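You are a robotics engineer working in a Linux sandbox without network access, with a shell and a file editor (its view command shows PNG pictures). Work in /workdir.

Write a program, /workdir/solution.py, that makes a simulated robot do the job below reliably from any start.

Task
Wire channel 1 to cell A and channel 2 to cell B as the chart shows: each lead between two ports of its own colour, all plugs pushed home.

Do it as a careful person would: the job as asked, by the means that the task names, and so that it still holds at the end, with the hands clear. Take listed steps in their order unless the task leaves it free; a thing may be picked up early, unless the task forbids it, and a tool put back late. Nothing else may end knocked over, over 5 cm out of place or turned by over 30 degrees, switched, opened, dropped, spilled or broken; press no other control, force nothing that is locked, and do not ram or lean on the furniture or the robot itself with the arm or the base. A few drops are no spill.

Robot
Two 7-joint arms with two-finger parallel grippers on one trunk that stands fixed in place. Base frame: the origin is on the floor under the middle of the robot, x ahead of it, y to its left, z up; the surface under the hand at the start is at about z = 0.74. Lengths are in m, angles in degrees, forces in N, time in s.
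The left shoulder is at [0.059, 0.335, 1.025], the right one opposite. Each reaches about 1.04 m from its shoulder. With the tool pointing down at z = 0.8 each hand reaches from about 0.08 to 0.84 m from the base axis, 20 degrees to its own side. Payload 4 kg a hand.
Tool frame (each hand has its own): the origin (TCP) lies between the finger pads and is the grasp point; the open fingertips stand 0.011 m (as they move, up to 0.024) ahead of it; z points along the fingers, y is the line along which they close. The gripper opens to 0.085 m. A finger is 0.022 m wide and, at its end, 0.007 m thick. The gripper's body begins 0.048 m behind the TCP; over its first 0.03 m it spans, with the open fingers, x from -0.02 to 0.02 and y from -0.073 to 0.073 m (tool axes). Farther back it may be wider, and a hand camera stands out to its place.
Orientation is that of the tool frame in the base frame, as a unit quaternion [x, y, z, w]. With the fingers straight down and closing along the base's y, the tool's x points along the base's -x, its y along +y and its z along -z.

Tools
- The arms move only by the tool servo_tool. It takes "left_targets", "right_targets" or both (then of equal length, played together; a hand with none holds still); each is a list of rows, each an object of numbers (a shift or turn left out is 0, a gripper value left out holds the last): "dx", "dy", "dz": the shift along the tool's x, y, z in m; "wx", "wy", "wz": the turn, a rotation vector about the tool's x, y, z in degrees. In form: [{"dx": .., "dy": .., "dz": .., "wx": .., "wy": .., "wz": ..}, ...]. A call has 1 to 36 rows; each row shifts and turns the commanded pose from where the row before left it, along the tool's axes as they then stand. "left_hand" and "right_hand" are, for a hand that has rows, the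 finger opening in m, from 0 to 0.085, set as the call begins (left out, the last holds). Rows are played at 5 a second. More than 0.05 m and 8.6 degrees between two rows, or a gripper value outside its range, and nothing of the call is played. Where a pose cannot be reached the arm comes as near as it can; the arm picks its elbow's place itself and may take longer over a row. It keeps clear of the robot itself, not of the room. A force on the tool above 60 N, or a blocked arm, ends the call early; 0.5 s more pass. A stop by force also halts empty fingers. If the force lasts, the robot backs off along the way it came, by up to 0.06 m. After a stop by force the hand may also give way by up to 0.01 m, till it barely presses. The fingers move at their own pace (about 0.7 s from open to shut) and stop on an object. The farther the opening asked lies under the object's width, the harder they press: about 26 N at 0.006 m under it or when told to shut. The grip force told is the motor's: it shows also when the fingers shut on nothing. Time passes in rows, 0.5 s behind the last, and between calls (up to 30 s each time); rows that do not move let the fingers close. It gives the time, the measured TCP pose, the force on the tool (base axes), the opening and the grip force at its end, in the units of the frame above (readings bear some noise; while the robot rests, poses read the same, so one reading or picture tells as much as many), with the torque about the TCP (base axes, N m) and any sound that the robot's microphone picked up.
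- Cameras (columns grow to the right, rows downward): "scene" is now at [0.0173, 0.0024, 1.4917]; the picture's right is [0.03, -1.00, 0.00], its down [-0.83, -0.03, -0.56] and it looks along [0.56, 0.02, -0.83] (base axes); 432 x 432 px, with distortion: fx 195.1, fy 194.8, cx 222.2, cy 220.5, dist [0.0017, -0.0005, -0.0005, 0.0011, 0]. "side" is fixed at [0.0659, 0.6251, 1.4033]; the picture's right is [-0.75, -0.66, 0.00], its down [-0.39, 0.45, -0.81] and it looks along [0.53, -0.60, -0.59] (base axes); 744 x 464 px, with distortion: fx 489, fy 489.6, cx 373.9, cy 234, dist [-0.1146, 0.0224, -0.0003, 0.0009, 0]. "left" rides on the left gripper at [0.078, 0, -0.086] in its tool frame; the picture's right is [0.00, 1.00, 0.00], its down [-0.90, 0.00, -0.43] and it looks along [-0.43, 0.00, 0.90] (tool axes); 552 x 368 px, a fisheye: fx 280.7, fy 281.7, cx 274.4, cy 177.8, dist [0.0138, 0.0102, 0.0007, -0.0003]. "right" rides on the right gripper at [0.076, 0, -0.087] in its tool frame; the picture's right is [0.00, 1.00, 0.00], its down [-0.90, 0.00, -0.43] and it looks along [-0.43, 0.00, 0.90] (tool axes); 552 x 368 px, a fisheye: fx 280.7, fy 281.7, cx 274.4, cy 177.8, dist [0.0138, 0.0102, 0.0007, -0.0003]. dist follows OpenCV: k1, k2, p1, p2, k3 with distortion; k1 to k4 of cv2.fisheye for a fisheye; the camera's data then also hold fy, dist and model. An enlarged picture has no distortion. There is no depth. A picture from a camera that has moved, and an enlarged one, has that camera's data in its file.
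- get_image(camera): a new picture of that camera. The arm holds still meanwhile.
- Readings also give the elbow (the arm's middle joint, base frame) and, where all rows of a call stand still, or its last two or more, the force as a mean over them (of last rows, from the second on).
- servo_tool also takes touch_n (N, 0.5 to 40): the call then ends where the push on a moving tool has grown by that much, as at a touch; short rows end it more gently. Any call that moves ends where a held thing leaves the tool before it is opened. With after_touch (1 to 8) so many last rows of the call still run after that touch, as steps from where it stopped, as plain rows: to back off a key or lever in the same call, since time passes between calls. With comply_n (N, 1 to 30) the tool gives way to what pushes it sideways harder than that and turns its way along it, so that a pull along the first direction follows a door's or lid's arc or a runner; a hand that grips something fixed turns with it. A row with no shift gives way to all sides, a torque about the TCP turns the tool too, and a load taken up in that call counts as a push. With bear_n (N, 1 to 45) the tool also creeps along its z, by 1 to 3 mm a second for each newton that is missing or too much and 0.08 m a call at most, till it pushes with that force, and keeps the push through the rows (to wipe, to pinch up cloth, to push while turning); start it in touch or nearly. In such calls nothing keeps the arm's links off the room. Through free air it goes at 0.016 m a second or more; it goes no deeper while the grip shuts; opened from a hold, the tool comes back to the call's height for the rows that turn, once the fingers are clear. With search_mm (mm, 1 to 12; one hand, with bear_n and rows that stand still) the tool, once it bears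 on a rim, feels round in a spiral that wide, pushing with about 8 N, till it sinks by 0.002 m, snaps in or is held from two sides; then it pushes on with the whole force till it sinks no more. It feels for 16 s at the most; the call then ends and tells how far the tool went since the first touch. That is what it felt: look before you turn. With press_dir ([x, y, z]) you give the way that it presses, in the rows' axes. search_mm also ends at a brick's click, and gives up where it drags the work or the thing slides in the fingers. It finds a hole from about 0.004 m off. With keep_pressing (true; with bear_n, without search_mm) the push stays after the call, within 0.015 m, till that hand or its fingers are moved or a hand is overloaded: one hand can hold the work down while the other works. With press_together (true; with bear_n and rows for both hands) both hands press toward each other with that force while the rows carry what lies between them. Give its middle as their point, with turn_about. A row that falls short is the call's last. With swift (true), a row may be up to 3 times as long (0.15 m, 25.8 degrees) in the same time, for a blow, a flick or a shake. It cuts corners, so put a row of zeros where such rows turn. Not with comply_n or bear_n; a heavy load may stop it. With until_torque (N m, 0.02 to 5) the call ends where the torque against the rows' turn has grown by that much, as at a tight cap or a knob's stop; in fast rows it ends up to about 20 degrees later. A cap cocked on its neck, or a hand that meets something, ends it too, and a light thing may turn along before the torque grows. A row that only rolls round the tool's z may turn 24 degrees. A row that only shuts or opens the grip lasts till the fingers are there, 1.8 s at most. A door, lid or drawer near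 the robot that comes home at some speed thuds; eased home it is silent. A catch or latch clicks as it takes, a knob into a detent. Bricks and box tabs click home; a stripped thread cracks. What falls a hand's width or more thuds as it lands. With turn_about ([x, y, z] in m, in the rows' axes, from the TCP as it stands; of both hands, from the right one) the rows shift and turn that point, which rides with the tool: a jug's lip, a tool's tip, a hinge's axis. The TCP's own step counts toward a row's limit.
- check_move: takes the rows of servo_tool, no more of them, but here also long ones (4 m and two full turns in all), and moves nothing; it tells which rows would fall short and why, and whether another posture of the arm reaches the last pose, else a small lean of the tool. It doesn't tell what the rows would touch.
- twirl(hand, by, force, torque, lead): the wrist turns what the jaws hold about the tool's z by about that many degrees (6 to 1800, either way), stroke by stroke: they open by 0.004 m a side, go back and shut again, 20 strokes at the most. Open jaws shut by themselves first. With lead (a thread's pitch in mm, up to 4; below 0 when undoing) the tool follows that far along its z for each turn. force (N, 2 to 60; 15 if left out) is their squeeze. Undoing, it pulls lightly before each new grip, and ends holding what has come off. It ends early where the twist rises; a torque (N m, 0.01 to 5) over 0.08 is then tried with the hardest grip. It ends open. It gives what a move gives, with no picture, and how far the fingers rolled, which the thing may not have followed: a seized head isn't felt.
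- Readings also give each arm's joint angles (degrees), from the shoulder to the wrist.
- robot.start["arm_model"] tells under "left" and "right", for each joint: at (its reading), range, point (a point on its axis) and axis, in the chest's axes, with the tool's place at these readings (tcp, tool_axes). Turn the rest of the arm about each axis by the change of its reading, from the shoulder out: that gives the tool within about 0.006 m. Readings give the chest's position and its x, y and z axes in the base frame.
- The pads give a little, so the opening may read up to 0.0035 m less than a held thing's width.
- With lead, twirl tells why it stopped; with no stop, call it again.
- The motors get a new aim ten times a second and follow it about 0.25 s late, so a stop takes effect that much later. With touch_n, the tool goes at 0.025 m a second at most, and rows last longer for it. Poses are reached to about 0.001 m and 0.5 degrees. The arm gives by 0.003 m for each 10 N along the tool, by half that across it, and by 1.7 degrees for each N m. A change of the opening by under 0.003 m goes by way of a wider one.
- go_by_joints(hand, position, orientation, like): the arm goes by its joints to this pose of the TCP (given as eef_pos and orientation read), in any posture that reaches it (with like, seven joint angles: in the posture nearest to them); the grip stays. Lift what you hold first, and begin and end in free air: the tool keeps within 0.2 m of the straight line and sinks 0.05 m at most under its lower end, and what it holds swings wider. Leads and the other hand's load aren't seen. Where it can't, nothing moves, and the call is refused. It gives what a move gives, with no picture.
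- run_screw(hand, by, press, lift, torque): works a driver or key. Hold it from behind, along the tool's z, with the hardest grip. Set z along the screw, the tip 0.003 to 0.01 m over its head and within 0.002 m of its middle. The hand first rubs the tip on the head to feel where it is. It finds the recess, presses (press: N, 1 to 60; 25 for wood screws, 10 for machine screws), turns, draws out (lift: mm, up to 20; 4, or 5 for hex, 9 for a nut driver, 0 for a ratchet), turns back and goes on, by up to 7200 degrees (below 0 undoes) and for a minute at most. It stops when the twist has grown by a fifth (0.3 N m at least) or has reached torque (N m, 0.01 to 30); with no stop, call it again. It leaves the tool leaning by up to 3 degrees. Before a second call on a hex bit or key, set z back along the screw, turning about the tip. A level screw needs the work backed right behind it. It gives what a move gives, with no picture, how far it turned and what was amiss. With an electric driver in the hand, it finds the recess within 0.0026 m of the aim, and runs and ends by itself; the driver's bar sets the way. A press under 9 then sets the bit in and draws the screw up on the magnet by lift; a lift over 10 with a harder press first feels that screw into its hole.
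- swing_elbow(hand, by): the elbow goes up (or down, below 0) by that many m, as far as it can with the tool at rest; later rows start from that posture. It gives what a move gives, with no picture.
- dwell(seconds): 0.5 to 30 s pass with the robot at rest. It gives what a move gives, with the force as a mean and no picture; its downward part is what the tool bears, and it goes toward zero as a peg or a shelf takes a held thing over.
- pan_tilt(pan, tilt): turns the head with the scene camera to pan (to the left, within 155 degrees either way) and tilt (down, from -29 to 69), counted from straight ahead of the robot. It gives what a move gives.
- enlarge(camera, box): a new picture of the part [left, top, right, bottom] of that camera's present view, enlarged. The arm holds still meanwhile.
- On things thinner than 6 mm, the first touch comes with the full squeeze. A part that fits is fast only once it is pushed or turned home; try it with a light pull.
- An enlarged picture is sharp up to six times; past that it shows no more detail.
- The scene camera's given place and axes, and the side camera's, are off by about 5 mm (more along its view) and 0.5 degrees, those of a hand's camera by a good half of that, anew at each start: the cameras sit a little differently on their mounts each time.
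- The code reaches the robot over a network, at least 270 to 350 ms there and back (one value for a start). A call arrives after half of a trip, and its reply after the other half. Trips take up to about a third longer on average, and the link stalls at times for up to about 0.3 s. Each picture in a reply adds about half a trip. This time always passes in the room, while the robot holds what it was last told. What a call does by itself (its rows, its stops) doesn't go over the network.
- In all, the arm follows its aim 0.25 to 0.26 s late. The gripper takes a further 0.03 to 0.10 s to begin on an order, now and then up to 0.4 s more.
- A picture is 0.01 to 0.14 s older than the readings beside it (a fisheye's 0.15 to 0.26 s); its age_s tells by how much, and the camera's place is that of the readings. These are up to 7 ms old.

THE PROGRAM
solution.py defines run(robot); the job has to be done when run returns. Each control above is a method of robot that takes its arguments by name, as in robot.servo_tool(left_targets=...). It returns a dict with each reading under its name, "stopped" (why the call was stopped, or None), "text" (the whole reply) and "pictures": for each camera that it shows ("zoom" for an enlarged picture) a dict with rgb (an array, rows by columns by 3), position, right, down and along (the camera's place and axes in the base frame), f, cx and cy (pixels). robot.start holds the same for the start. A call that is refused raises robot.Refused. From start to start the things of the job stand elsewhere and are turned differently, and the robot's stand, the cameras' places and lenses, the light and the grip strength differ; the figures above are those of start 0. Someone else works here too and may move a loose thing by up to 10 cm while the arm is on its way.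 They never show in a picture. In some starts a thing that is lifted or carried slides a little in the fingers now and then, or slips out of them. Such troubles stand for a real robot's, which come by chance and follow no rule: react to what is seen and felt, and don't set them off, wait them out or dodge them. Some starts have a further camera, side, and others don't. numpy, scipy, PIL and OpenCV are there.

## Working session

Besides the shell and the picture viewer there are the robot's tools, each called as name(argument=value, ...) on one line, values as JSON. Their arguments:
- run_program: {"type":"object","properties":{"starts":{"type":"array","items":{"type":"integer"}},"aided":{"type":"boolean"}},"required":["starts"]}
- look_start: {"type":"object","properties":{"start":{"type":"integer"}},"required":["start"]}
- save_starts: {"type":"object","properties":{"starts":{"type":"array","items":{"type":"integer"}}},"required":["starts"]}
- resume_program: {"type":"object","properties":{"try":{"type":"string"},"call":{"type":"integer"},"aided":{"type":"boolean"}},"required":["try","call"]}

Start 0 reads:
t: 0.0
left_eef_pos: [0.424, 0.1782, 1.1022]
left_orientation: [0.0, 1.0, 0.0, 0.0]
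left_wrist_force: [-0.6, 0.3, -0.2]
left_ft_torque: [0.03, 0.03, -0.02]
left_gripper_width: 0.0851
left_gripper_force: 0.0
left_joint angles: [-6.4, 14.5, -38.2, 82.6, 8.9, 85.9, 148.4]
left_elbow: [0.1614, 0.3474, 1.4333]
right_eef_pos: [0.509, -0.1902, 1.0428]
right_orientation: [0.0, 1.0, 0.0, 0.0]
right_wrist_force: [0.2, -0.2, -0.5]
right_ft_torque: [-0.02, 0.01, 0.02]
right_gripper_width: 0.0848
right_gripper_force: 0.1
right_joint angles: [-10.4, 29.3, -46.3, 77.4, 20.9, 81.9, 145.0]
right_elbow: [0.2582, -0.3741, 1.3931]
chest position: [0.0001, 0.0, 1.0249]
chest axes: [[1.0, 0.0, 0.0], [0.0, 1.0, 0.0], [0.0, 0.0, 1.0]]
head pan, tilt: [1.9, 55.7]
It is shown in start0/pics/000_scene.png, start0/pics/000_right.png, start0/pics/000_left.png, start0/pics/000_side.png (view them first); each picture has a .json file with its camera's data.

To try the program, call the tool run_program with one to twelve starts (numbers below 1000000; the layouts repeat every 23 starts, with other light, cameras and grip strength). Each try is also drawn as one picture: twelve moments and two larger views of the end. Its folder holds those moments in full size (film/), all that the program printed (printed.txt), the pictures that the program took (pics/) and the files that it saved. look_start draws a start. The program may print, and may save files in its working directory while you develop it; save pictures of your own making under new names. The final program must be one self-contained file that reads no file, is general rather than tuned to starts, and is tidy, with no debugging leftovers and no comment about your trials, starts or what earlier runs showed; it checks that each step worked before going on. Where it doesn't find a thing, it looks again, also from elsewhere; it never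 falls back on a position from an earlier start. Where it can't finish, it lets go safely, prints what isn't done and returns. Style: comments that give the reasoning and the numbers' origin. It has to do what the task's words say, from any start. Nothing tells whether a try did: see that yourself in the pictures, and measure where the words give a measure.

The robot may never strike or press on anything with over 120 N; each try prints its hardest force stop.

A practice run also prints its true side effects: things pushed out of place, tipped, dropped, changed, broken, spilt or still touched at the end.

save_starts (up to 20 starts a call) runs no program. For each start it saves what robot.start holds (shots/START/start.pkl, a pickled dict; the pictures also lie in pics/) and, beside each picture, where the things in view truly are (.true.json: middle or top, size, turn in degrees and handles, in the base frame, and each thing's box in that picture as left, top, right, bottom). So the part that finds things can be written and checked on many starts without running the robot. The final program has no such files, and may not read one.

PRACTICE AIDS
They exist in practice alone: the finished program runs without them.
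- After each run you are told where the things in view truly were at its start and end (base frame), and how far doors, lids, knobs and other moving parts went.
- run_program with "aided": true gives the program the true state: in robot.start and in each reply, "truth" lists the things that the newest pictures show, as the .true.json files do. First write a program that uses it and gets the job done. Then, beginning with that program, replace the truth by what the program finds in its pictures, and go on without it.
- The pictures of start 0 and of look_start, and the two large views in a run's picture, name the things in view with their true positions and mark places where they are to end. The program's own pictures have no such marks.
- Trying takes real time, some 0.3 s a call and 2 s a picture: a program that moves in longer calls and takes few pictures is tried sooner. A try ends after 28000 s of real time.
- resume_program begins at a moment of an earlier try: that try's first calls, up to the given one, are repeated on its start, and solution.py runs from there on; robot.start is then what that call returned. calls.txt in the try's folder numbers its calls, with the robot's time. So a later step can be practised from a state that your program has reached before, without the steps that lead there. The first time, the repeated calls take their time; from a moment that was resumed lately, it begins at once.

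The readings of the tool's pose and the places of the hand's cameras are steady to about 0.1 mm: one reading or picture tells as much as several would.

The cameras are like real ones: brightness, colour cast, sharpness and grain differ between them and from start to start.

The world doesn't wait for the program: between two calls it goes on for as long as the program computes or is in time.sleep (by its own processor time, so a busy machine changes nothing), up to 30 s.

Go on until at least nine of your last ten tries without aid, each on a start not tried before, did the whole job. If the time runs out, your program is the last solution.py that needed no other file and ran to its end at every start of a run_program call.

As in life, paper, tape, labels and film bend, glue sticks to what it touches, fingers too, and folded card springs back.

```bash
cd /workdir; ls -laR . | head -50; cat start0/pics/*.json; nproc; free -g; python3 -c "import cv2, scipy, numpy; print(cv2.__version__, scipy.__version__, numpy.__version__)"
```

```text
.:
total 16
drwxr-xr-x  4 agent agent 4096 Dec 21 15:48 .
drwxr-xr-x 22 root  root  4096 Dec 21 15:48 ..
drwxr-xr-x  2 agent agent 4096 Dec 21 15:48 pics
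drwxr-xr-x  3 agent agent 4096 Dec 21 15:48 start0

./pics:
total 8
drwxr-xr-x 2 agent agent 4096 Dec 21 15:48 .
drwxr-xr-x 4 agent agent 4096 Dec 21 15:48 ..

./start0:
total 12
drwxr-xr-x 3 agent agent 4096 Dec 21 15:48 .
drwxr-xr-x 4 agent agent 4096 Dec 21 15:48 ..
drwxr-xr-x 2 agent agent 4096 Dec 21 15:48 pics

./start0/pics:
total 1320
drwxr-xr-x 2 agent agent   4096 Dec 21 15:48 .
drwxr-xr-x 3 agent agent   4096 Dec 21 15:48 ..
-rw-r--r-- 1 agent agent    271 Jan  1  1970 000_left.json
-rw-r--r-- 1 agent agent 294223 Jan  1  1970 000_left.png
-rw-r--r-- 1 agent agent    272 Jan  1  1970 000_right.json
-rw-r--r-- 1 agent agent 297066 Jan  1  1970 000_right.png
-rw-r--r-- 1 agent agent    276 Jan  1  1970 000_scene.json
-rw-r--r-- 1 agent agent 259611 Jan  1  1970 000_scene.png
-rw-r--r-- 1 agent agent    278 Jan  1  1970 000_side.json
-rw-r--r-- 1 agent agent 467408 Jan  1  1970 000_side.png
{"position": [0.3455, 0.1787, 1.1883], "right": [0.0017, 1.0, 0.0014], "down": [0.9026, -0.0021, 0.4305], "along": [0.4305, 0.0005, -0.9026], "f": 280.7, "cx": 274.4, "cy": 177.8, "fy": 281.7, "dist": [0.0138, 0.0102, 0.0007, -0.0003], "model": "fisheye", "age_s": 0.164}{"position": [0.4325, -0.1896, 1.1289], "right": [0.0015, 1.0, 0.0013], "down": [0.9025, -0.0019, 0.4307], "along": [0.4307, 0.0004, -0.9025], "f": 280.7, "cx": 274.4, "cy": 177.8, "fy": 281.7, "dist": [0.0138, 0.0102, 0.0007, -0.0003], "model": "fisheye", "age_s": 0.167}{"position": [0.0173, 0.0024, 1.4917], "right": [0.0335, -0.9994, 0.0], "down": [-0.8253, -0.0277, -0.564], "along": [0.5636, 0.0189, -0.8258], "f": 195.1, "cx": 222.2, "cy": 220.5, "fy": 194.8, "dist": [0.0017, -0.0005, -0.0005, 0.0011, 0], "model": "radial", "age_s": 0.041}{"position": [0.0659, 0.6251, 1.4033], "right": [-0.7509, -0.6604, 0.0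], "down": [-0.3914, 0.4451, -0.8054], "along": [0.5319, -0.6048, -0.5927], "f": 489.0, "cx": 373.9, "cy": 234.0, "fy": 489.6, "dist": [-0.1146, 0.0224, -0.0003, 0.0009, 0], "model": "radial", "age_s": 0.115}2
               total        used        free      shared  buff/cache   available
Mem:               3           0           3           0           0           3
Swap:              0           0           0
4.12.0 1.16.1 2.3.5
```

View /workdir/start0/pics/000_scene.png

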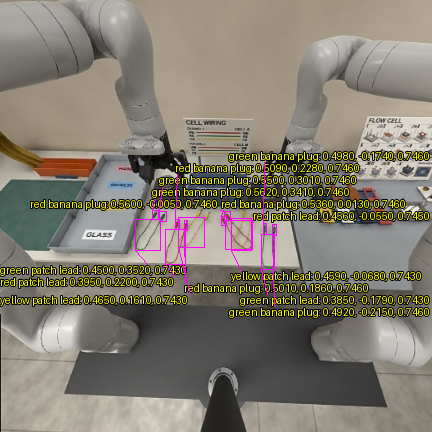

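View /workdir/start0/pics/000_right.png

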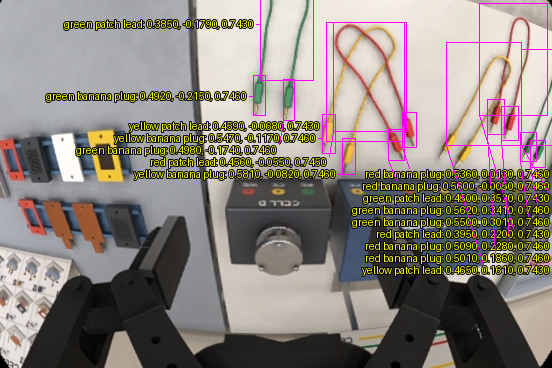

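View /workdir/start0/pics/000_left.png

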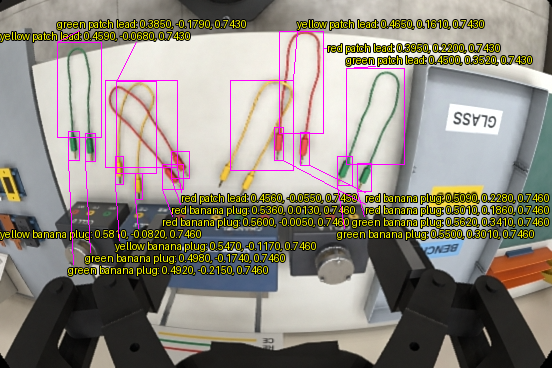

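View /workdir/start0/pics/000_side.png

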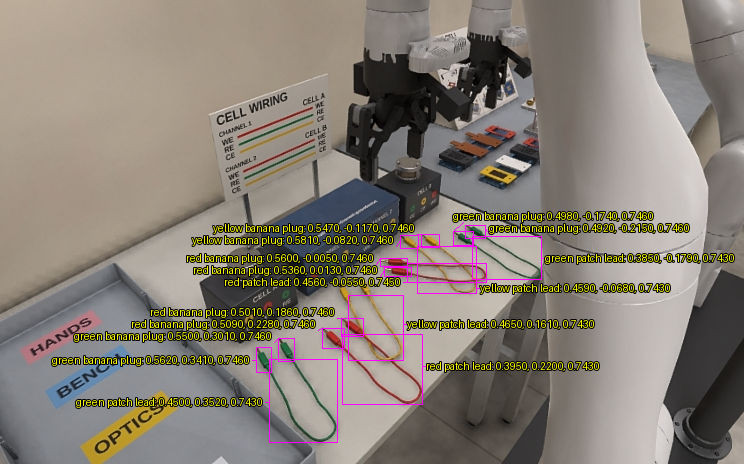

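save_starts(starts=[0,1,2,3,4,5,6,7,8,9,10,11])

```text
shots/0: start.pkl, pics/000_scene.true.json, pics/000_right.true.json, pics/000_left.true.json, pics/000_side.true.json
shots/1: start.pkl, pics/000_scene.true.json, pics/000_right.true.json, pics/000_left.true.json, pics/000_side.true.json
shots/2: start.pkl, pics/000_scene.true.json, pics/000_right.true.json, pics/000_left.true.json, pics/000_side.true.json
shots/3: start.pkl, pics/000_scene.true.json, pics/000_right.true.json, pics/000_left.true.json, pics/000_side.true.json
shots/4: start.pkl, pics/000_scene.true.json, pics/000_right.true.json, pics/000_left.true.json, pics/000_side.true.json
shots/5: start.pkl, pics/000_scene.true.json, pics/000_right.true.json, pics/000_left.true.json, pics/000_side.true.json
shots/6: start.pkl, pics/000_scene.true.json, pics/000_right.true.json, pics/000_left.true.json, pics/000_side.true.json
shots/7: start.pkl, pics/000_scene.true.json, pics/000_right.true.json, pics/000_left.true.json, pics/000_side.true.json
shots/8: start.pkl, pics/000_scene.true.json, pics/000_right.true.json, pics/000_left.true.json, pics/000_side.true.json
shots/9: start.pkl, pics/000_scene.true.json, pics/000_right.true.json, pics/000_left.true.json, pics/000_side.true.json
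shots/10: start.pkl, pics/000_scene.true.json, pics/000_right.true.json, pics/000_left.true.json, pics/000_side.true.json
shots/11: start.pkl, pics/000_scene.true.json, pics/000_right.true.json, pics/000_left.true.json, pics/000_side.true.json
```

```bash
cd /workdir; ls shots/0 shots/0/pics; for c in scene right left side; do echo $c; cat shots/0/pics/000_$c.true.json; echo; done; python3 -c "
import pickle
d=pickle.load(open('shots/0/start.pkl','rb'))
for k,v in d.items():
    if k=='pictures':
        for c,p in v.items(): print(c,{kk:(vv if kk!='rgb' else vv.shape) for kk,vv in p.items()})
    else: print(k,v)
"
```

```text
shots/0:
pics
start.pkl

shots/0/pics:
000_left.json
000_left.png
000_left.true.json
000_right.json
000_right.png
000_right.true.json
000_scene.json
000_scene.png
000_scene.true.json
000_side.json
000_side.png
000_side.true.json
scene
{"time_s": 0.0, "things": [{"name": "red patch lead", "centre": [0.456, -0.055, 0.745], "corners": [[0.391, -0.088, 0.745], [0.412, -0.11, 0.744], [0.538, -0.019, 0.746], [0.512, 0.002, 0.746]], "top_z": 0.746, "box": [225, 220, 252, 249]}, {"name": "red banana plug", "centre": [0.536, 0.013, 0.746], "size": [0.012, 0.012, 0.057], "yaw": -64.0, "tilt": 90, "foot_top_z": [0.74, 0.752], "box": [221, 216, 226, 225]}, {"name": "red banana plug", "centre": [0.56, -0.005, 0.746], "size": [0.012, 0.012, 0.057], "yaw": -57.0, "tilt": 90, "foot_top_z": [0.74, 0.752], "box": [224, 211, 230, 220]}, {"name": "green patch lead", "centre": [0.45, 0.352, 0.743], "corners": [[0.379, 0.353, 0.742], [0.525, 0.308, 0.746], [0.537, 0.349, 0.746], [0.385, 0.382, 0.742]], "top_z": 0.746, "box": [135, 219, 160, 250]}, {"name": "green banana plug", "centre": [0.562, 0.341, 0.746], "size": [0.012, 0.012, 0.057], "yaw": -107.0, "tilt": 90,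 "foot_top_z": [0.74, 0.752], "box": [152, 210, 158, 219]}, {"name": "green banana plug", "centre": [0.55, 0.301, 0.746], "size": [0.012, 0.012, 0.057], "yaw": -107.0, "tilt": 90, "foot_top_z": [0.74, 0.752], "box": [159, 211, 166, 221]}, {"name": "yellow patch lead", "centre": [0.459, -0.068, 0.743], "corners": [[0.392, -0.059, 0.742], [0.52, -0.112, 0.746], [0.554, -0.077, 0.746], [0.408, -0.025, 0.742]], "top_z": 0.746, "box": [231, 218, 251, 250]}, {"name": "yellow banana plug", "centre": [0.581, -0.082, 0.746], "size": [0.012, 0.012, 0.057], "yaw": -100.0, "tilt": 90, "foot_top_z": [0.74, 0.752]}, {"name": "yellow banana plug", "centre": [0.547, -0.117, 0.746], "size": [0.012, 0.012, 0.057], "yaw": -99.0, "tilt": 90, "foot_top_z": [0.74, 0.752]}, {"name": "red patch lead", "centre": [0.395, 0.22, 0.743], "corners": [[0.326, 0.212, 0.742], [0.475, 0.189, 0.747], [0.483, 0.231, 0.746], [0.326, 0.242, 0.742]], "top_z": 0.747, "box": [165, 229, 185, 264]}, {"name": "red banana plug", "centre": [0.509, 0.228, 0.746], "size": [0.012, 0.012, 0.057], "yaw": -97.0, "tilt": 90, "foot_top_z": [0.74, 0.752], "box": [175, 219, 179, 229]}, {"name": "red banana plug", "centre": [0.501, 0.186, 0.746], "size": [0.012, 0.012, 0.057], "yaw": -95.0, "tilt": 89, "foot_top_z": [0.74, 0.753], "box": [184, 220, 187, 230]}, {"name": "green patch lead", "centre": [0.385, -0.179, 0.743], "corners": [[0.315, -0.188, 0.742], [0.465, -0.212, 0.746], [0.472, -0.17, 0.746], [0.317, -0.158, 0.742]], "top_z": 0.746, "box": [261, 234, 274, 269]}, {"name": "green banana plug", "centre": [0.498, -0.174, 0.746], "size": [0.012, 0.012, 0.057], "yaw": -99.0, "tilt": 90, "foot_top_z": [0.74, 0.752], "box": [263, 223, 266, 234]}, {"name": "green banana plug", "centre": [0.492, -0.215, 0.746], "size": [0.012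, 0.012, 0.057], "yaw": -99.0, "tilt": 90, "foot_top_z": [0.74, 0.752], "box": [272, 224, 276, 235]}, {"name": "yellow patch lead", "centre": [0.465, 0.161, 0.743], "corners": [[0.399, 0.173, 0.746], [0.532, 0.105, 0.746], [0.549, 0.143, 0.746], [0.412, 0.206, 0.745]], "top_z": 0.746, "box": [178, 217, 204, 247]}]}
right
{"time_s": 0.0, "things": [{"name": "red patch lead", "centre": [0.456, -0.055, 0.745], "corners": [[0.391, -0.088, 0.745], [0.412, -0.11, 0.744], [0.538, -0.019, 0.746], [0.512, 0.002, 0.746]], "top_z": 0.746, "box": [333, 22, 406, 131]}, {"name": "red banana plug", "centre": [0.536, 0.013, 0.746], "size": [0.012, 0.012, 0.057], "yaw": -64.0, "tilt": 90, "foot_top_z": [0.74, 0.752], "box": [402, 112, 416, 147]}, {"name": "red banana plug", "centre": [0.56, -0.005, 0.746], "size": [0.012, 0.012, 0.057], "yaw": -57.0, "tilt": 90, "foot_top_z": [0.74, 0.752], "box": [388, 129, 404, 160]}, {"name": "green patch lead", "centre": [0.45, 0.352, 0.743], "corners": [[0.379, 0.353, 0.742], [0.525, 0.308, 0.746], [0.537, 0.349, 0.746], [0.385, 0.382, 0.742]], "top_z": 0.746, "box": [521, 49, 576, 145]}, {"name": "green banana plug", "centre": [0.562, 0.341, 0.746], "size": [0.012, 0.012, 0.057], "yaw": -107.0, "tilt": 90, "foot_top_z": [0.74, 0.752], "box": [530, 140, 545, 167]}, {"name": "green banana plug", "centre": [0.55, 0.301, 0.746], "size": [0.012, 0.012, 0.057], "yaw": -107.0, "tilt": 90, "foot_top_z": [0.74, 0.752], "box": [520, 132, 536, 161]}, {"name": "yellow patch lead", "centre": [0.459, -0.068, 0.743], "corners": [[0.392, -0.059, 0.742], [0.52, -0.112, 0.746], [0.554, -0.077, 0.746], [0.408, -0.025, 0.742]], "top_z": 0.746, "box": [326, 22, 404, 141]}, {"name": "yellow banana plug", "centre": [0.581, -0.082, 0.746], "size": [0.012, 0.012, 0.057], "yaw":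 -100.0, "tilt": 90, "foot_top_z": [0.74, 0.752], "box": [342, 138, 355, 174]}, {"name": "yellow banana plug", "centre": [0.547, -0.117, 0.746], "size": [0.012, 0.012, 0.057], "yaw": -99.0, "tilt": 90, "foot_top_z": [0.74, 0.752], "box": [322, 114, 335, 153]}, {"name": "red patch lead", "centre": [0.395, 0.22, 0.743], "corners": [[0.326, 0.212, 0.742], [0.475, 0.189, 0.747], [0.483, 0.231, 0.746], [0.326, 0.242, 0.742]], "top_z": 0.747, "box": [479, 3, 547, 115]}, {"name": "red banana plug", "centre": [0.509, 0.228, 0.746], "size": [0.012, 0.012, 0.057], "yaw": -97.0, "tilt": 90, "foot_top_z": [0.74, 0.752], "box": [501, 106, 518, 140]}, {"name": "red banana plug", "centre": [0.501, 0.186, 0.746], "size": [0.012, 0.012, 0.057], "yaw": -95.0, "tilt": 89, "foot_top_z": [0.74, 0.753], "box": [487, 99, 504, 134]}, {"name": "green patch lead", "centre": [0.385, -0.179, 0.743], "corners": [[0.315, -0.188, 0.742], [0.465, -0.212, 0.746], [0.472, -0.17, 0.746], [0.317, -0.158, 0.742]], "top_z": 0.746, "box": [260, -36, 313, 80]}, {"name": "green banana plug", "centre": [0.498, -0.174, 0.746], "size": [0.012, 0.012, 0.057], "yaw": -99.0, "tilt": 90, "foot_top_z": [0.74, 0.752], "box": [283, 79, 294, 120]}, {"name": "green banana plug", "centre": [0.492, -0.215, 0.746], "size": [0.012, 0.012, 0.057], "yaw": -99.0, "tilt": 90, "foot_top_z": [0.74, 0.752], "box": [253, 75, 265, 115]}, {"name": "yellow patch lead", "centre": [0.465, 0.161, 0.743], "corners": [[0.399, 0.173, 0.746], [0.532, 0.105, 0.746], [0.549, 0.143, 0.746], [0.412, 0.206, 0.745]], "top_z": 0.746, "box": [446, 42, 521, 145]}]}
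left
{"time_s": 0.0, "things": [{"name": "red patch lead", "centre": [0.456, -0.055, 0.745], "corners": [[0.391, -0.088, 0.745], [0.412, -0.11, 0.744], [0.538, -0.019, 0.746], [0.512, 0.002, 0.746]], "top_z": 0.746, "box": [105, 80, 177, 167]}, {"name": "red banana plug", "centre": [0.536, 0.013, 0.746], "size": [0.012, 0.012, 0.057], "yaw": -64.0, "tilt": 90, "foot_top_z": [0.74, 0.752], "box": [171, 151, 189, 178]}, {"name": "red banana plug", "centre": [0.56, -0.005, 0.746], "size": [0.012, 0.012, 0.057], "yaw": -57.0, "tilt": 90, "foot_top_z": [0.74, 0.752], "box": [162, 164, 183, 189]}, {"name": "green patch lead", "centre": [0.45, 0.352, 0.743], "corners": [[0.379, 0.353, 0.742], [0.525, 0.308, 0.746], [0.537, 0.349, 0.746], [0.385, 0.382, 0.742]], "top_z": 0.746, "box": [346, 68, 404, 164]}, {"name": "green banana plug", "centre": [0.562, 0.341, 0.746], "size": [0.012, 0.012, 0.057], "yaw": -107.0, "tilt": 90, "foot_top_z": [0.74, 0.752], "box": [357, 163, 371, 191]}, {"name": "green banana plug", "centre": [0.55, 0.301, 0.746], "size": [0.012, 0.012, 0.057], "yaw": -107.0, "tilt": 90, "foot_top_z": [0.74, 0.752], "box": [337, 156, 352, 185]}, {"name": "yellow patch lead", "centre": [0.459, -0.068, 0.743], "corners": [[0.392, -0.059, 0.742], [0.52, -0.112, 0.746], [0.554, -0.077, 0.746], [0.408, -0.025, 0.742]], "top_z": 0.746, "box": [116, 81, 156, 173]}, {"name": "yellow banana plug", "centre": [0.581, -0.082, 0.746], "size": [0.012, 0.012, 0.057], "yaw": -100.0, "tilt": 90, "foot_top_z": [0.74, 0.752], "box": [135, 173, 142, 199]}, {"name": "yellow banana plug", "centre": [0.547, -0.117, 0.746], "size": [0.012, 0.012, 0.057], "yaw": -99.0, "tilt": 90, "foot_top_z": [0.74, 0.752], "box": [115, 156, 123, 184]}, {"name": "red patch lead", "centre": [0.395, 0.22, 0.743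], "corners": [[0.326, 0.212, 0.742], [0.475, 0.189, 0.747], [0.483, 0.231, 0.746], [0.326, 0.242, 0.742]], "top_z": 0.747, "box": [279, 31, 323, 133]}, {"name": "red banana plug", "centre": [0.509, 0.228, 0.746], "size": [0.012, 0.012, 0.057], "yaw": -97.0, "tilt": 90, "foot_top_z": [0.74, 0.752], "box": [300, 132, 309, 165]}, {"name": "red banana plug", "centre": [0.501, 0.186, 0.746], "size": [0.012, 0.012, 0.057], "yaw": -95.0, "tilt": 89, "foot_top_z": [0.74, 0.753], "box": [274, 127, 283, 160]}, {"name": "green patch lead", "centre": [0.385, -0.179, 0.743], "corners": [[0.315, -0.188, 0.742], [0.465, -0.212, 0.746], [0.472, -0.17, 0.746], [0.317, -0.158, 0.742]], "top_z": 0.746, "box": [57, 42, 101, 137]}, {"name": "green banana plug", "centre": [0.498, -0.174, 0.746], "size": [0.012, 0.012, 0.057], "yaw": -99.0, "tilt": 90, "foot_top_z": [0.74, 0.752], "box": [85, 133, 95, 161]}, {"name": "green banana plug", "centre": [0.492, -0.215, 0.746], "size": [0.012, 0.012, 0.057], "yaw": -99.0, "tilt": 90, "foot_top_z": [0.74, 0.752], "box": [68, 131, 79, 160]}, {"name": "yellow patch lead", "centre": [0.465, 0.161, 0.743], "corners": [[0.399, 0.173, 0.746], [0.532, 0.105, 0.746], [0.549, 0.143, 0.746], [0.412, 0.206, 0.745]], "top_z": 0.746, "box": [230, 80, 293, 170]}]}
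side
{"time_s": 0.0, "things": [{"name": "red patch lead", "centre": [0.456, -0.055, 0.745], "corners": [[0.391, -0.088, 0.745], [0.412, -0.11, 0.744], [0.538, -0.019, 0.746], [0.512, 0.002, 0.746]], "top_z": 0.746, "box": [407, 263, 486, 282]}, {"name": "red banana plug", "centre": [0.536, 0.013, 0.746], "size": [0.012, 0.012, 0.057], "yaw": -64.0, "tilt": 90, "foot_top_z": [0.74, 0.752], "box": [384, 267, 411, 276]}, {"name": "red banana plug", "centre": [0.56, -0.005, 0.746], "size": [0.012, 0.012, 0.057], "yaw": -57.0, "tilt": 90, "foot_top_z": [0.74, 0.752], "box": [380, 258, 407, 266]}, {"name": "green patch lead", "centre": [0.45, 0.352, 0.743], "corners": [[0.379, 0.353, 0.742], [0.525, 0.308, 0.746], [0.537, 0.349, 0.746], [0.385, 0.382, 0.742]], "top_z": 0.746, "box": [269, 359, 337, 442]}, {"name": "green banana plug", "centre": [0.562, 0.341, 0.746], "size": [0.012, 0.012, 0.057], "yaw": -107.0, "tilt": 90, "foot_top_z": [0.74, 0.752], "box": [256, 347, 271, 372]}, {"name": "green banana plug", "centre": [0.55, 0.301, 0.746], "size": [0.012, 0.012, 0.057], "yaw": -107.0, "tilt": 90, "foot_top_z": [0.74, 0.752], "box": [278, 338, 294, 361]}, {"name": "yellow patch lead", "centre": [0.459, -0.068, 0.743], "corners": [[0.392, -0.059, 0.742], [0.52, -0.112, 0.746], [0.554, -0.077, 0.746], [0.408, -0.025, 0.742]], "top_z": 0.746, "box": [417, 246, 476, 293]}, {"name": "yellow banana plug", "centre": [0.581, -0.082, 0.746], "size": [0.012, 0.012, 0.057], "yaw": -100.0, "tilt": 90, "foot_top_z": [0.74, 0.752], "box": [400, 235, 418, 248]}, {"name": "yellow banana plug", "centre": [0.547, -0.117, 0.746], "size": [0.012, 0.012, 0.057], "yaw": -99.0, "tilt": 90, "foot_top_z": [0.74, 0.752], "box": [421, 234, 439, 247]}, {"name": "red patch lead", "centre": [0.395, 0.22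, 0.743], "corners": [[0.326, 0.212, 0.742], [0.475, 0.189, 0.747], [0.483, 0.231, 0.746], [0.326, 0.242, 0.742]], "top_z": 0.747, "box": [342, 334, 422, 404]}, {"name": "red banana plug", "centre": [0.509, 0.228, 0.746], "size": [0.012, 0.012, 0.057], "yaw": -97.0, "tilt": 90, "foot_top_z": [0.74, 0.752], "box": [322, 328, 344, 348]}, {"name": "red banana plug", "centre": [0.501, 0.186, 0.746], "size": [0.012, 0.012, 0.057], "yaw": -95.0, "tilt": 89, "foot_top_z": [0.74, 0.753], "box": [341, 318, 363, 336]}, {"name": "green patch lead", "centre": [0.385, -0.179, 0.743], "corners": [[0.315, -0.188, 0.742], [0.465, -0.212, 0.746], [0.472, -0.17, 0.746], [0.317, -0.158, 0.742]], "top_z": 0.746, "box": [472, 236, 541, 279]}, {"name": "green banana plug", "centre": [0.498, -0.174, 0.746], "size": [0.012, 0.012, 0.057], "yaw": -99.0, "tilt": 90, "foot_top_z": [0.74, 0.752], "box": [453, 231, 473, 245]}, {"name": "green banana plug", "centre": [0.492, -0.215, 0.746], "size": [0.012, 0.012, 0.057], "yaw": -99.0, "tilt": 90, "foot_top_z": [0.74, 0.752], "box": [465, 225, 485, 238]}, {"name": "yellow patch lead", "centre": [0.465, 0.161, 0.743], "corners": [[0.399, 0.173, 0.746], [0.532, 0.105, 0.746], [0.549, 0.143, 0.746], [0.412, 0.206, 0.745]], "top_z": 0.746, "box": [348, 295, 403, 360]}]}
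stopped None
text t: 0.0
left_eef_pos: [0.424, 0.1782, 1.1022]
left_orientation: [0.0, 1.0, 0.0, 0.0]
left_wrist_force: [-0.6, 0.3, -0.2]
left_ft_torque: [0.03, 0.03, -0.02]
left_gripper_width: 0.0851
left_gripper_force: 0.0
left_joint angles: [-6.4, 14.5, -38.2, 82.6, 8.9, 85.9, 148.4]
left_elbow: [0.1614, 0.3474, 1.4333]
right_eef_pos: [0.509, -0.1902, 1.0428]
right_orientation: [0.0, 1.0, 0.0, 0.0]
right_wrist_force: [0.2, -0.2, -0.5]
right_ft_torque: [-0.02, 0.01, 0.02]
right_gripper_width: 0.0848
right_gripper_force: 0.1
right_joint angles: [-10.4, 29.3, -46.3, 77.4, 20.9, 81.9, 145.0]
right_elbow: [0.2582, -0.3741, 1.3931]
chest position: [0.0001, 0.0, 1.0249]
chest axes: [[1.0, 0.0, 0.0], [0.0, 1.0, 0.0], [0.0, 0.0, 1.0]]
head pan, tilt: [1.9, 55.7]
t 0.0
left_eef_pos [0.424, 0.1782, 1.1022]
left_orientation [0.0, 1.0, 0.0, 0.0]
left_wrist_force [-0.6, 0.3, -0.2]
left_ft_torque [0.03, 0.03, -0.02]
left_gripper_width 0.0851
left_gripper_force 0.0
left_joint angles [-6.4, 14.5, -38.2, 82.6, 8.9, 85.9, 148.4]
left_elbow [0.1614, 0.3474, 1.4333]
right_eef_pos [0.509, -0.1902, 1.0428]
right_orientation [0.0, 1.0, 0.0, 0.0]
right_wrist_force [0.2, -0.2, -0.5]
right_ft_torque [-0.02, 0.01, 0.02]
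right_gripper_width 0.0848
right_gripper_force 0.1
right_joint angles [-10.4, 29.3, -46.3, 77.4, 20.9, 81.9, 145.0]
right_elbow [0.2582, -0.3741, 1.3931]
chest position [0.0001, 0.0, 1.0249]
chest axes [[1.0, 0.0, 0.0], [0.0, 1.0, 0.0], [0.0, 0.0, 1.0]]
head pan, tilt [1.9, 55.7]
scene {'position': array([0.0173, 0.0024, 1.4917]), 'right': array([ 0.0335, -0.9994,  0.    ]), 'down': array([-0.8253, -0.0277, -0.564 ]), 'along': array([ 0.5636,  0.0189, -0.8258]), 'f': 195.1, 'cx': 222.2, 'cy': 220.5, 'fy': 194.8, 'dist': array([ 0.0017, -0.0005, -0.0005,  0.0011,  0.    ]), 'model': 'radial', 'age_s': 0.041, 'rgb': (432, 432, 3)}
right {'position': array([ 0.4325, -0.1896,  1.1289]), 'right': array([0.0015, 1.    , 0.0013]), 'down': array([ 0.9025, -0.0019,  0.4307]), 'along': array([ 4.307e-01,  4.000e-04, -9.025e-01]), 'f': 280.7, 'cx': 274.4, 'cy': 177.8, 'fy': 281.7, 'dist': array([ 0.0138,  0.0102,  0.0007, -0.0003]), 'model': 'fisheye', 'age_s': 0.167, 'rgb': (368, 552, 3)}
left {'position': array([0.3455, 0.1787, 1.1883]), 'right': array([0.0017, 1.    , 0.0014]), 'down': array([ 0.9026, -0.0021,  0.4305]), 'along': array([ 4.305e-01,  5.000e-04, -9.026e-01]), 'f': 280.7, 'cx': 274.4, 'cy': 177.8, 'fy': 281.7, 'dist': array([ 0.0138,  0.0102,  0.0007, -0.0003]), 'model': 'fisheye', 'age_s': 0.164, 'rgb': (368, 552, 3)}
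side {'position': array([0.0659, 0.6251, 1.4033]), 'right': array([-0.7509, -0.6604,  0.    ]), 'down': array([-0.3914,  0.4451, -0.8054]), 'along': array([ 0.5319, -0.6048, -0.5927]), 'f': 489.0, 'cx': 373.9, 'cy': 234.0, 'fy': 489.6, 'dist': array([-0.1146,  0.0224, -0.0003,  0.0009,  0.    ]), 'model': 'radial', 'age_s': 0.115, 'rgb': (464, 744, 3)}
arm_model {'left': {'at': [-6.38, 14.5, -38.2, 82.63, 8.92, 85.93, 148.44], 'range': [[-175.0, 175.0], [-126.0, 126.0], [-175.0, 175.0], [2.0, 145.0], [-175.0, 175.0], [-117.0, 117.0], [-175.0, 175.0]], 'point': [[0.06, 0.33, -0.1284], [0.0594, 0.3353, 0.0], [0.111, 0.3475, 0.2037], [0.1601, 0.348, 0.4084], [0.334, 0.2338, 0.3946], [0.424, 0.1783, 0.387], [0.4239, 0.1781, 0.2196]], 'axis': [[0.0, 0.0, -1.0], [-0.1112, 0.9938, 0.0], [0.2488, 0.0278, 0.9682], [0.5077, 0.8475, -0.1548], [0.8499, -0.5221, -0.0709], [0.5234, 0.8521, -0.0001], [0.0, -0.0001, -1.0]], 'slides': [False, False, False, False, False, False, False], 'tcp': [0.4239, 0.1781, 0.0775], 'tool_axes': [[-1.0, 0.0, 0.0], [0.0, 1.0, -0.0001], [0.0, -0.0001, -1.0]]}, 'right': {'at': [-10.45, 29.31, -46.27, 77.41, 20.94, 81.93, 145.03], 'range': [[-175.0, 175.0], [-126.0, 126.0], [-175.0, 175.0], [2.0, 145.0], [-175.0, 175.0], [-117.0, 117.0], [-175.0, 175.0]], 'point': [[0.06, -0.33, -0.1284], [0.059, -0.3353, 0.0], [0.1592, -0.3602, 0.1834], [0.2573, -0.3738, 0.3691], [0.4233, -0.2505, 0.3422], [0.5091, -0.1903, 0.3273], [0.509, -0.1901, 0.1598]], 'axis': [[0.0, 0.0, 1.0], [0.1814, 0.9834, 0.0], [-0.4814, 0.0888, -0.872], [-0.4942, 0.7941, 0.3537], [-0.8114, -0.5675, 0.1403], [-0.5732, 0.8195, -0.0001], [-0.0001, 0.0, 1.0]], 'slides': [False, False, False, False, False, False, False], 'tcp': [0.509, -0.1901, 0.0178], 'tool_axes': [[-1.0, -0.0001, -0.0001], [-0.0001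, 1.0, 0.0], [0.0001, 0.0, -1.0]]}}
```

save_starts(starts=[12,13,14,15,16,17,18,19,20,21,22])

```text
shots/12: start.pkl, pics/000_scene.true.json, pics/000_right.true.json, pics/000_left.true.json, pics/000_side.true.json
shots/13: start.pkl, pics/000_scene.true.json, pics/000_right.true.json, pics/000_left.true.json, pics/000_side.true.json
shots/14: start.pkl, pics/000_scene.true.json, pics/000_right.true.json, pics/000_left.true.json, pics/000_side.true.json
shots/15: start.pkl, pics/000_scene.true.json, pics/000_right.true.json, pics/000_left.true.json, pics/000_side.true.json
shots/16: start.pkl, pics/000_scene.true.json, pics/000_right.true.json, pics/000_left.true.json, pics/000_side.true.json
shots/17: start.pkl, pics/000_scene.true.json, pics/000_right.true.json, pics/000_left.true.json, pics/000_side.true.json
shots/18: start.pkl, pics/000_scene.true.json, pics/000_right.true.json, pics/000_left.true.json, pics/000_side.true.json
shots/19: start.pkl, pics/000_scene.true.json, pics/000_right.true.json, pics/000_left.true.json, pics/000_side.true.json
shots/20: start.pkl, pics/000_scene.true.json, pics/000_right.true.json, pics/000_left.true.json, pics/000_side.true.json
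shots/21: start.pkl, pics/000_scene.true.json, pics/000_right.true.json, pics/000_left.true.json, pics/000_side.true.json
shots/22: start.pkl, pics/000_scene.true.json, pics/000_right.true.json, pics/000_left.true.json, pics/000_side.true.json
```

```bash
cd /workdir; mkdir -p dev; cat > dev/mont.py <<'E'
import cv2, numpy as np, sys
def mont(files, cols, out, scale=1.0, labels=None):
    ims=[cv2.imread(f) if isinstance(f,str) else f for f in files]
    ims=[cv2.resize(i,None,fx=scale,fy=scale,interpolation=cv2.INTER_AREA if scale<1 else cv2.INTER_CUBIC) for i in ims]
    h=max(i.shape[0] for i in ims); w=max(i.shape[1] for i in ims)
    rows=(len(ims)+cols-1)//cols
    M=np.zeros((rows*h,cols*w,3),np.uint8)
    for k,i in enumerate(ims):
        i=i.copy()
        l=labels[k] if labels else (files[k][-22:] if isinstance(files[k],str) else str(k))
        cv2.putText(i,str(l),(3,14),0,0.45,(255,0,255),1)
        M[k//cols*h:k//cols*h+i.shape[0],k%cols*w:k%cols*w+i.shape[1]]=i
    cv2.imwrite(out,M)
if __name__=='__main__':
    mont(sys.argv[4:],int(sys.argv[2]),sys.argv[1],float(sys.argv[3]))
E
python3 dev/mont.py dev/m.png 3 1 shots/{0,1,2,3,4,5,6,7,8,9,10,11}/pics/000_left.png; python3 dev/mont.py dev/m2.png 4 1 shots/{0,1,2,3,4,5,6,7,8,9,10,11}/pics/000_scene.png; python3 dev/mont.py dev/m3.png 3 1 shots/{0,1,2,3,4,5,6,7,8,9,10,11}/pics/000_right.png
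```

```text
(no output)
```

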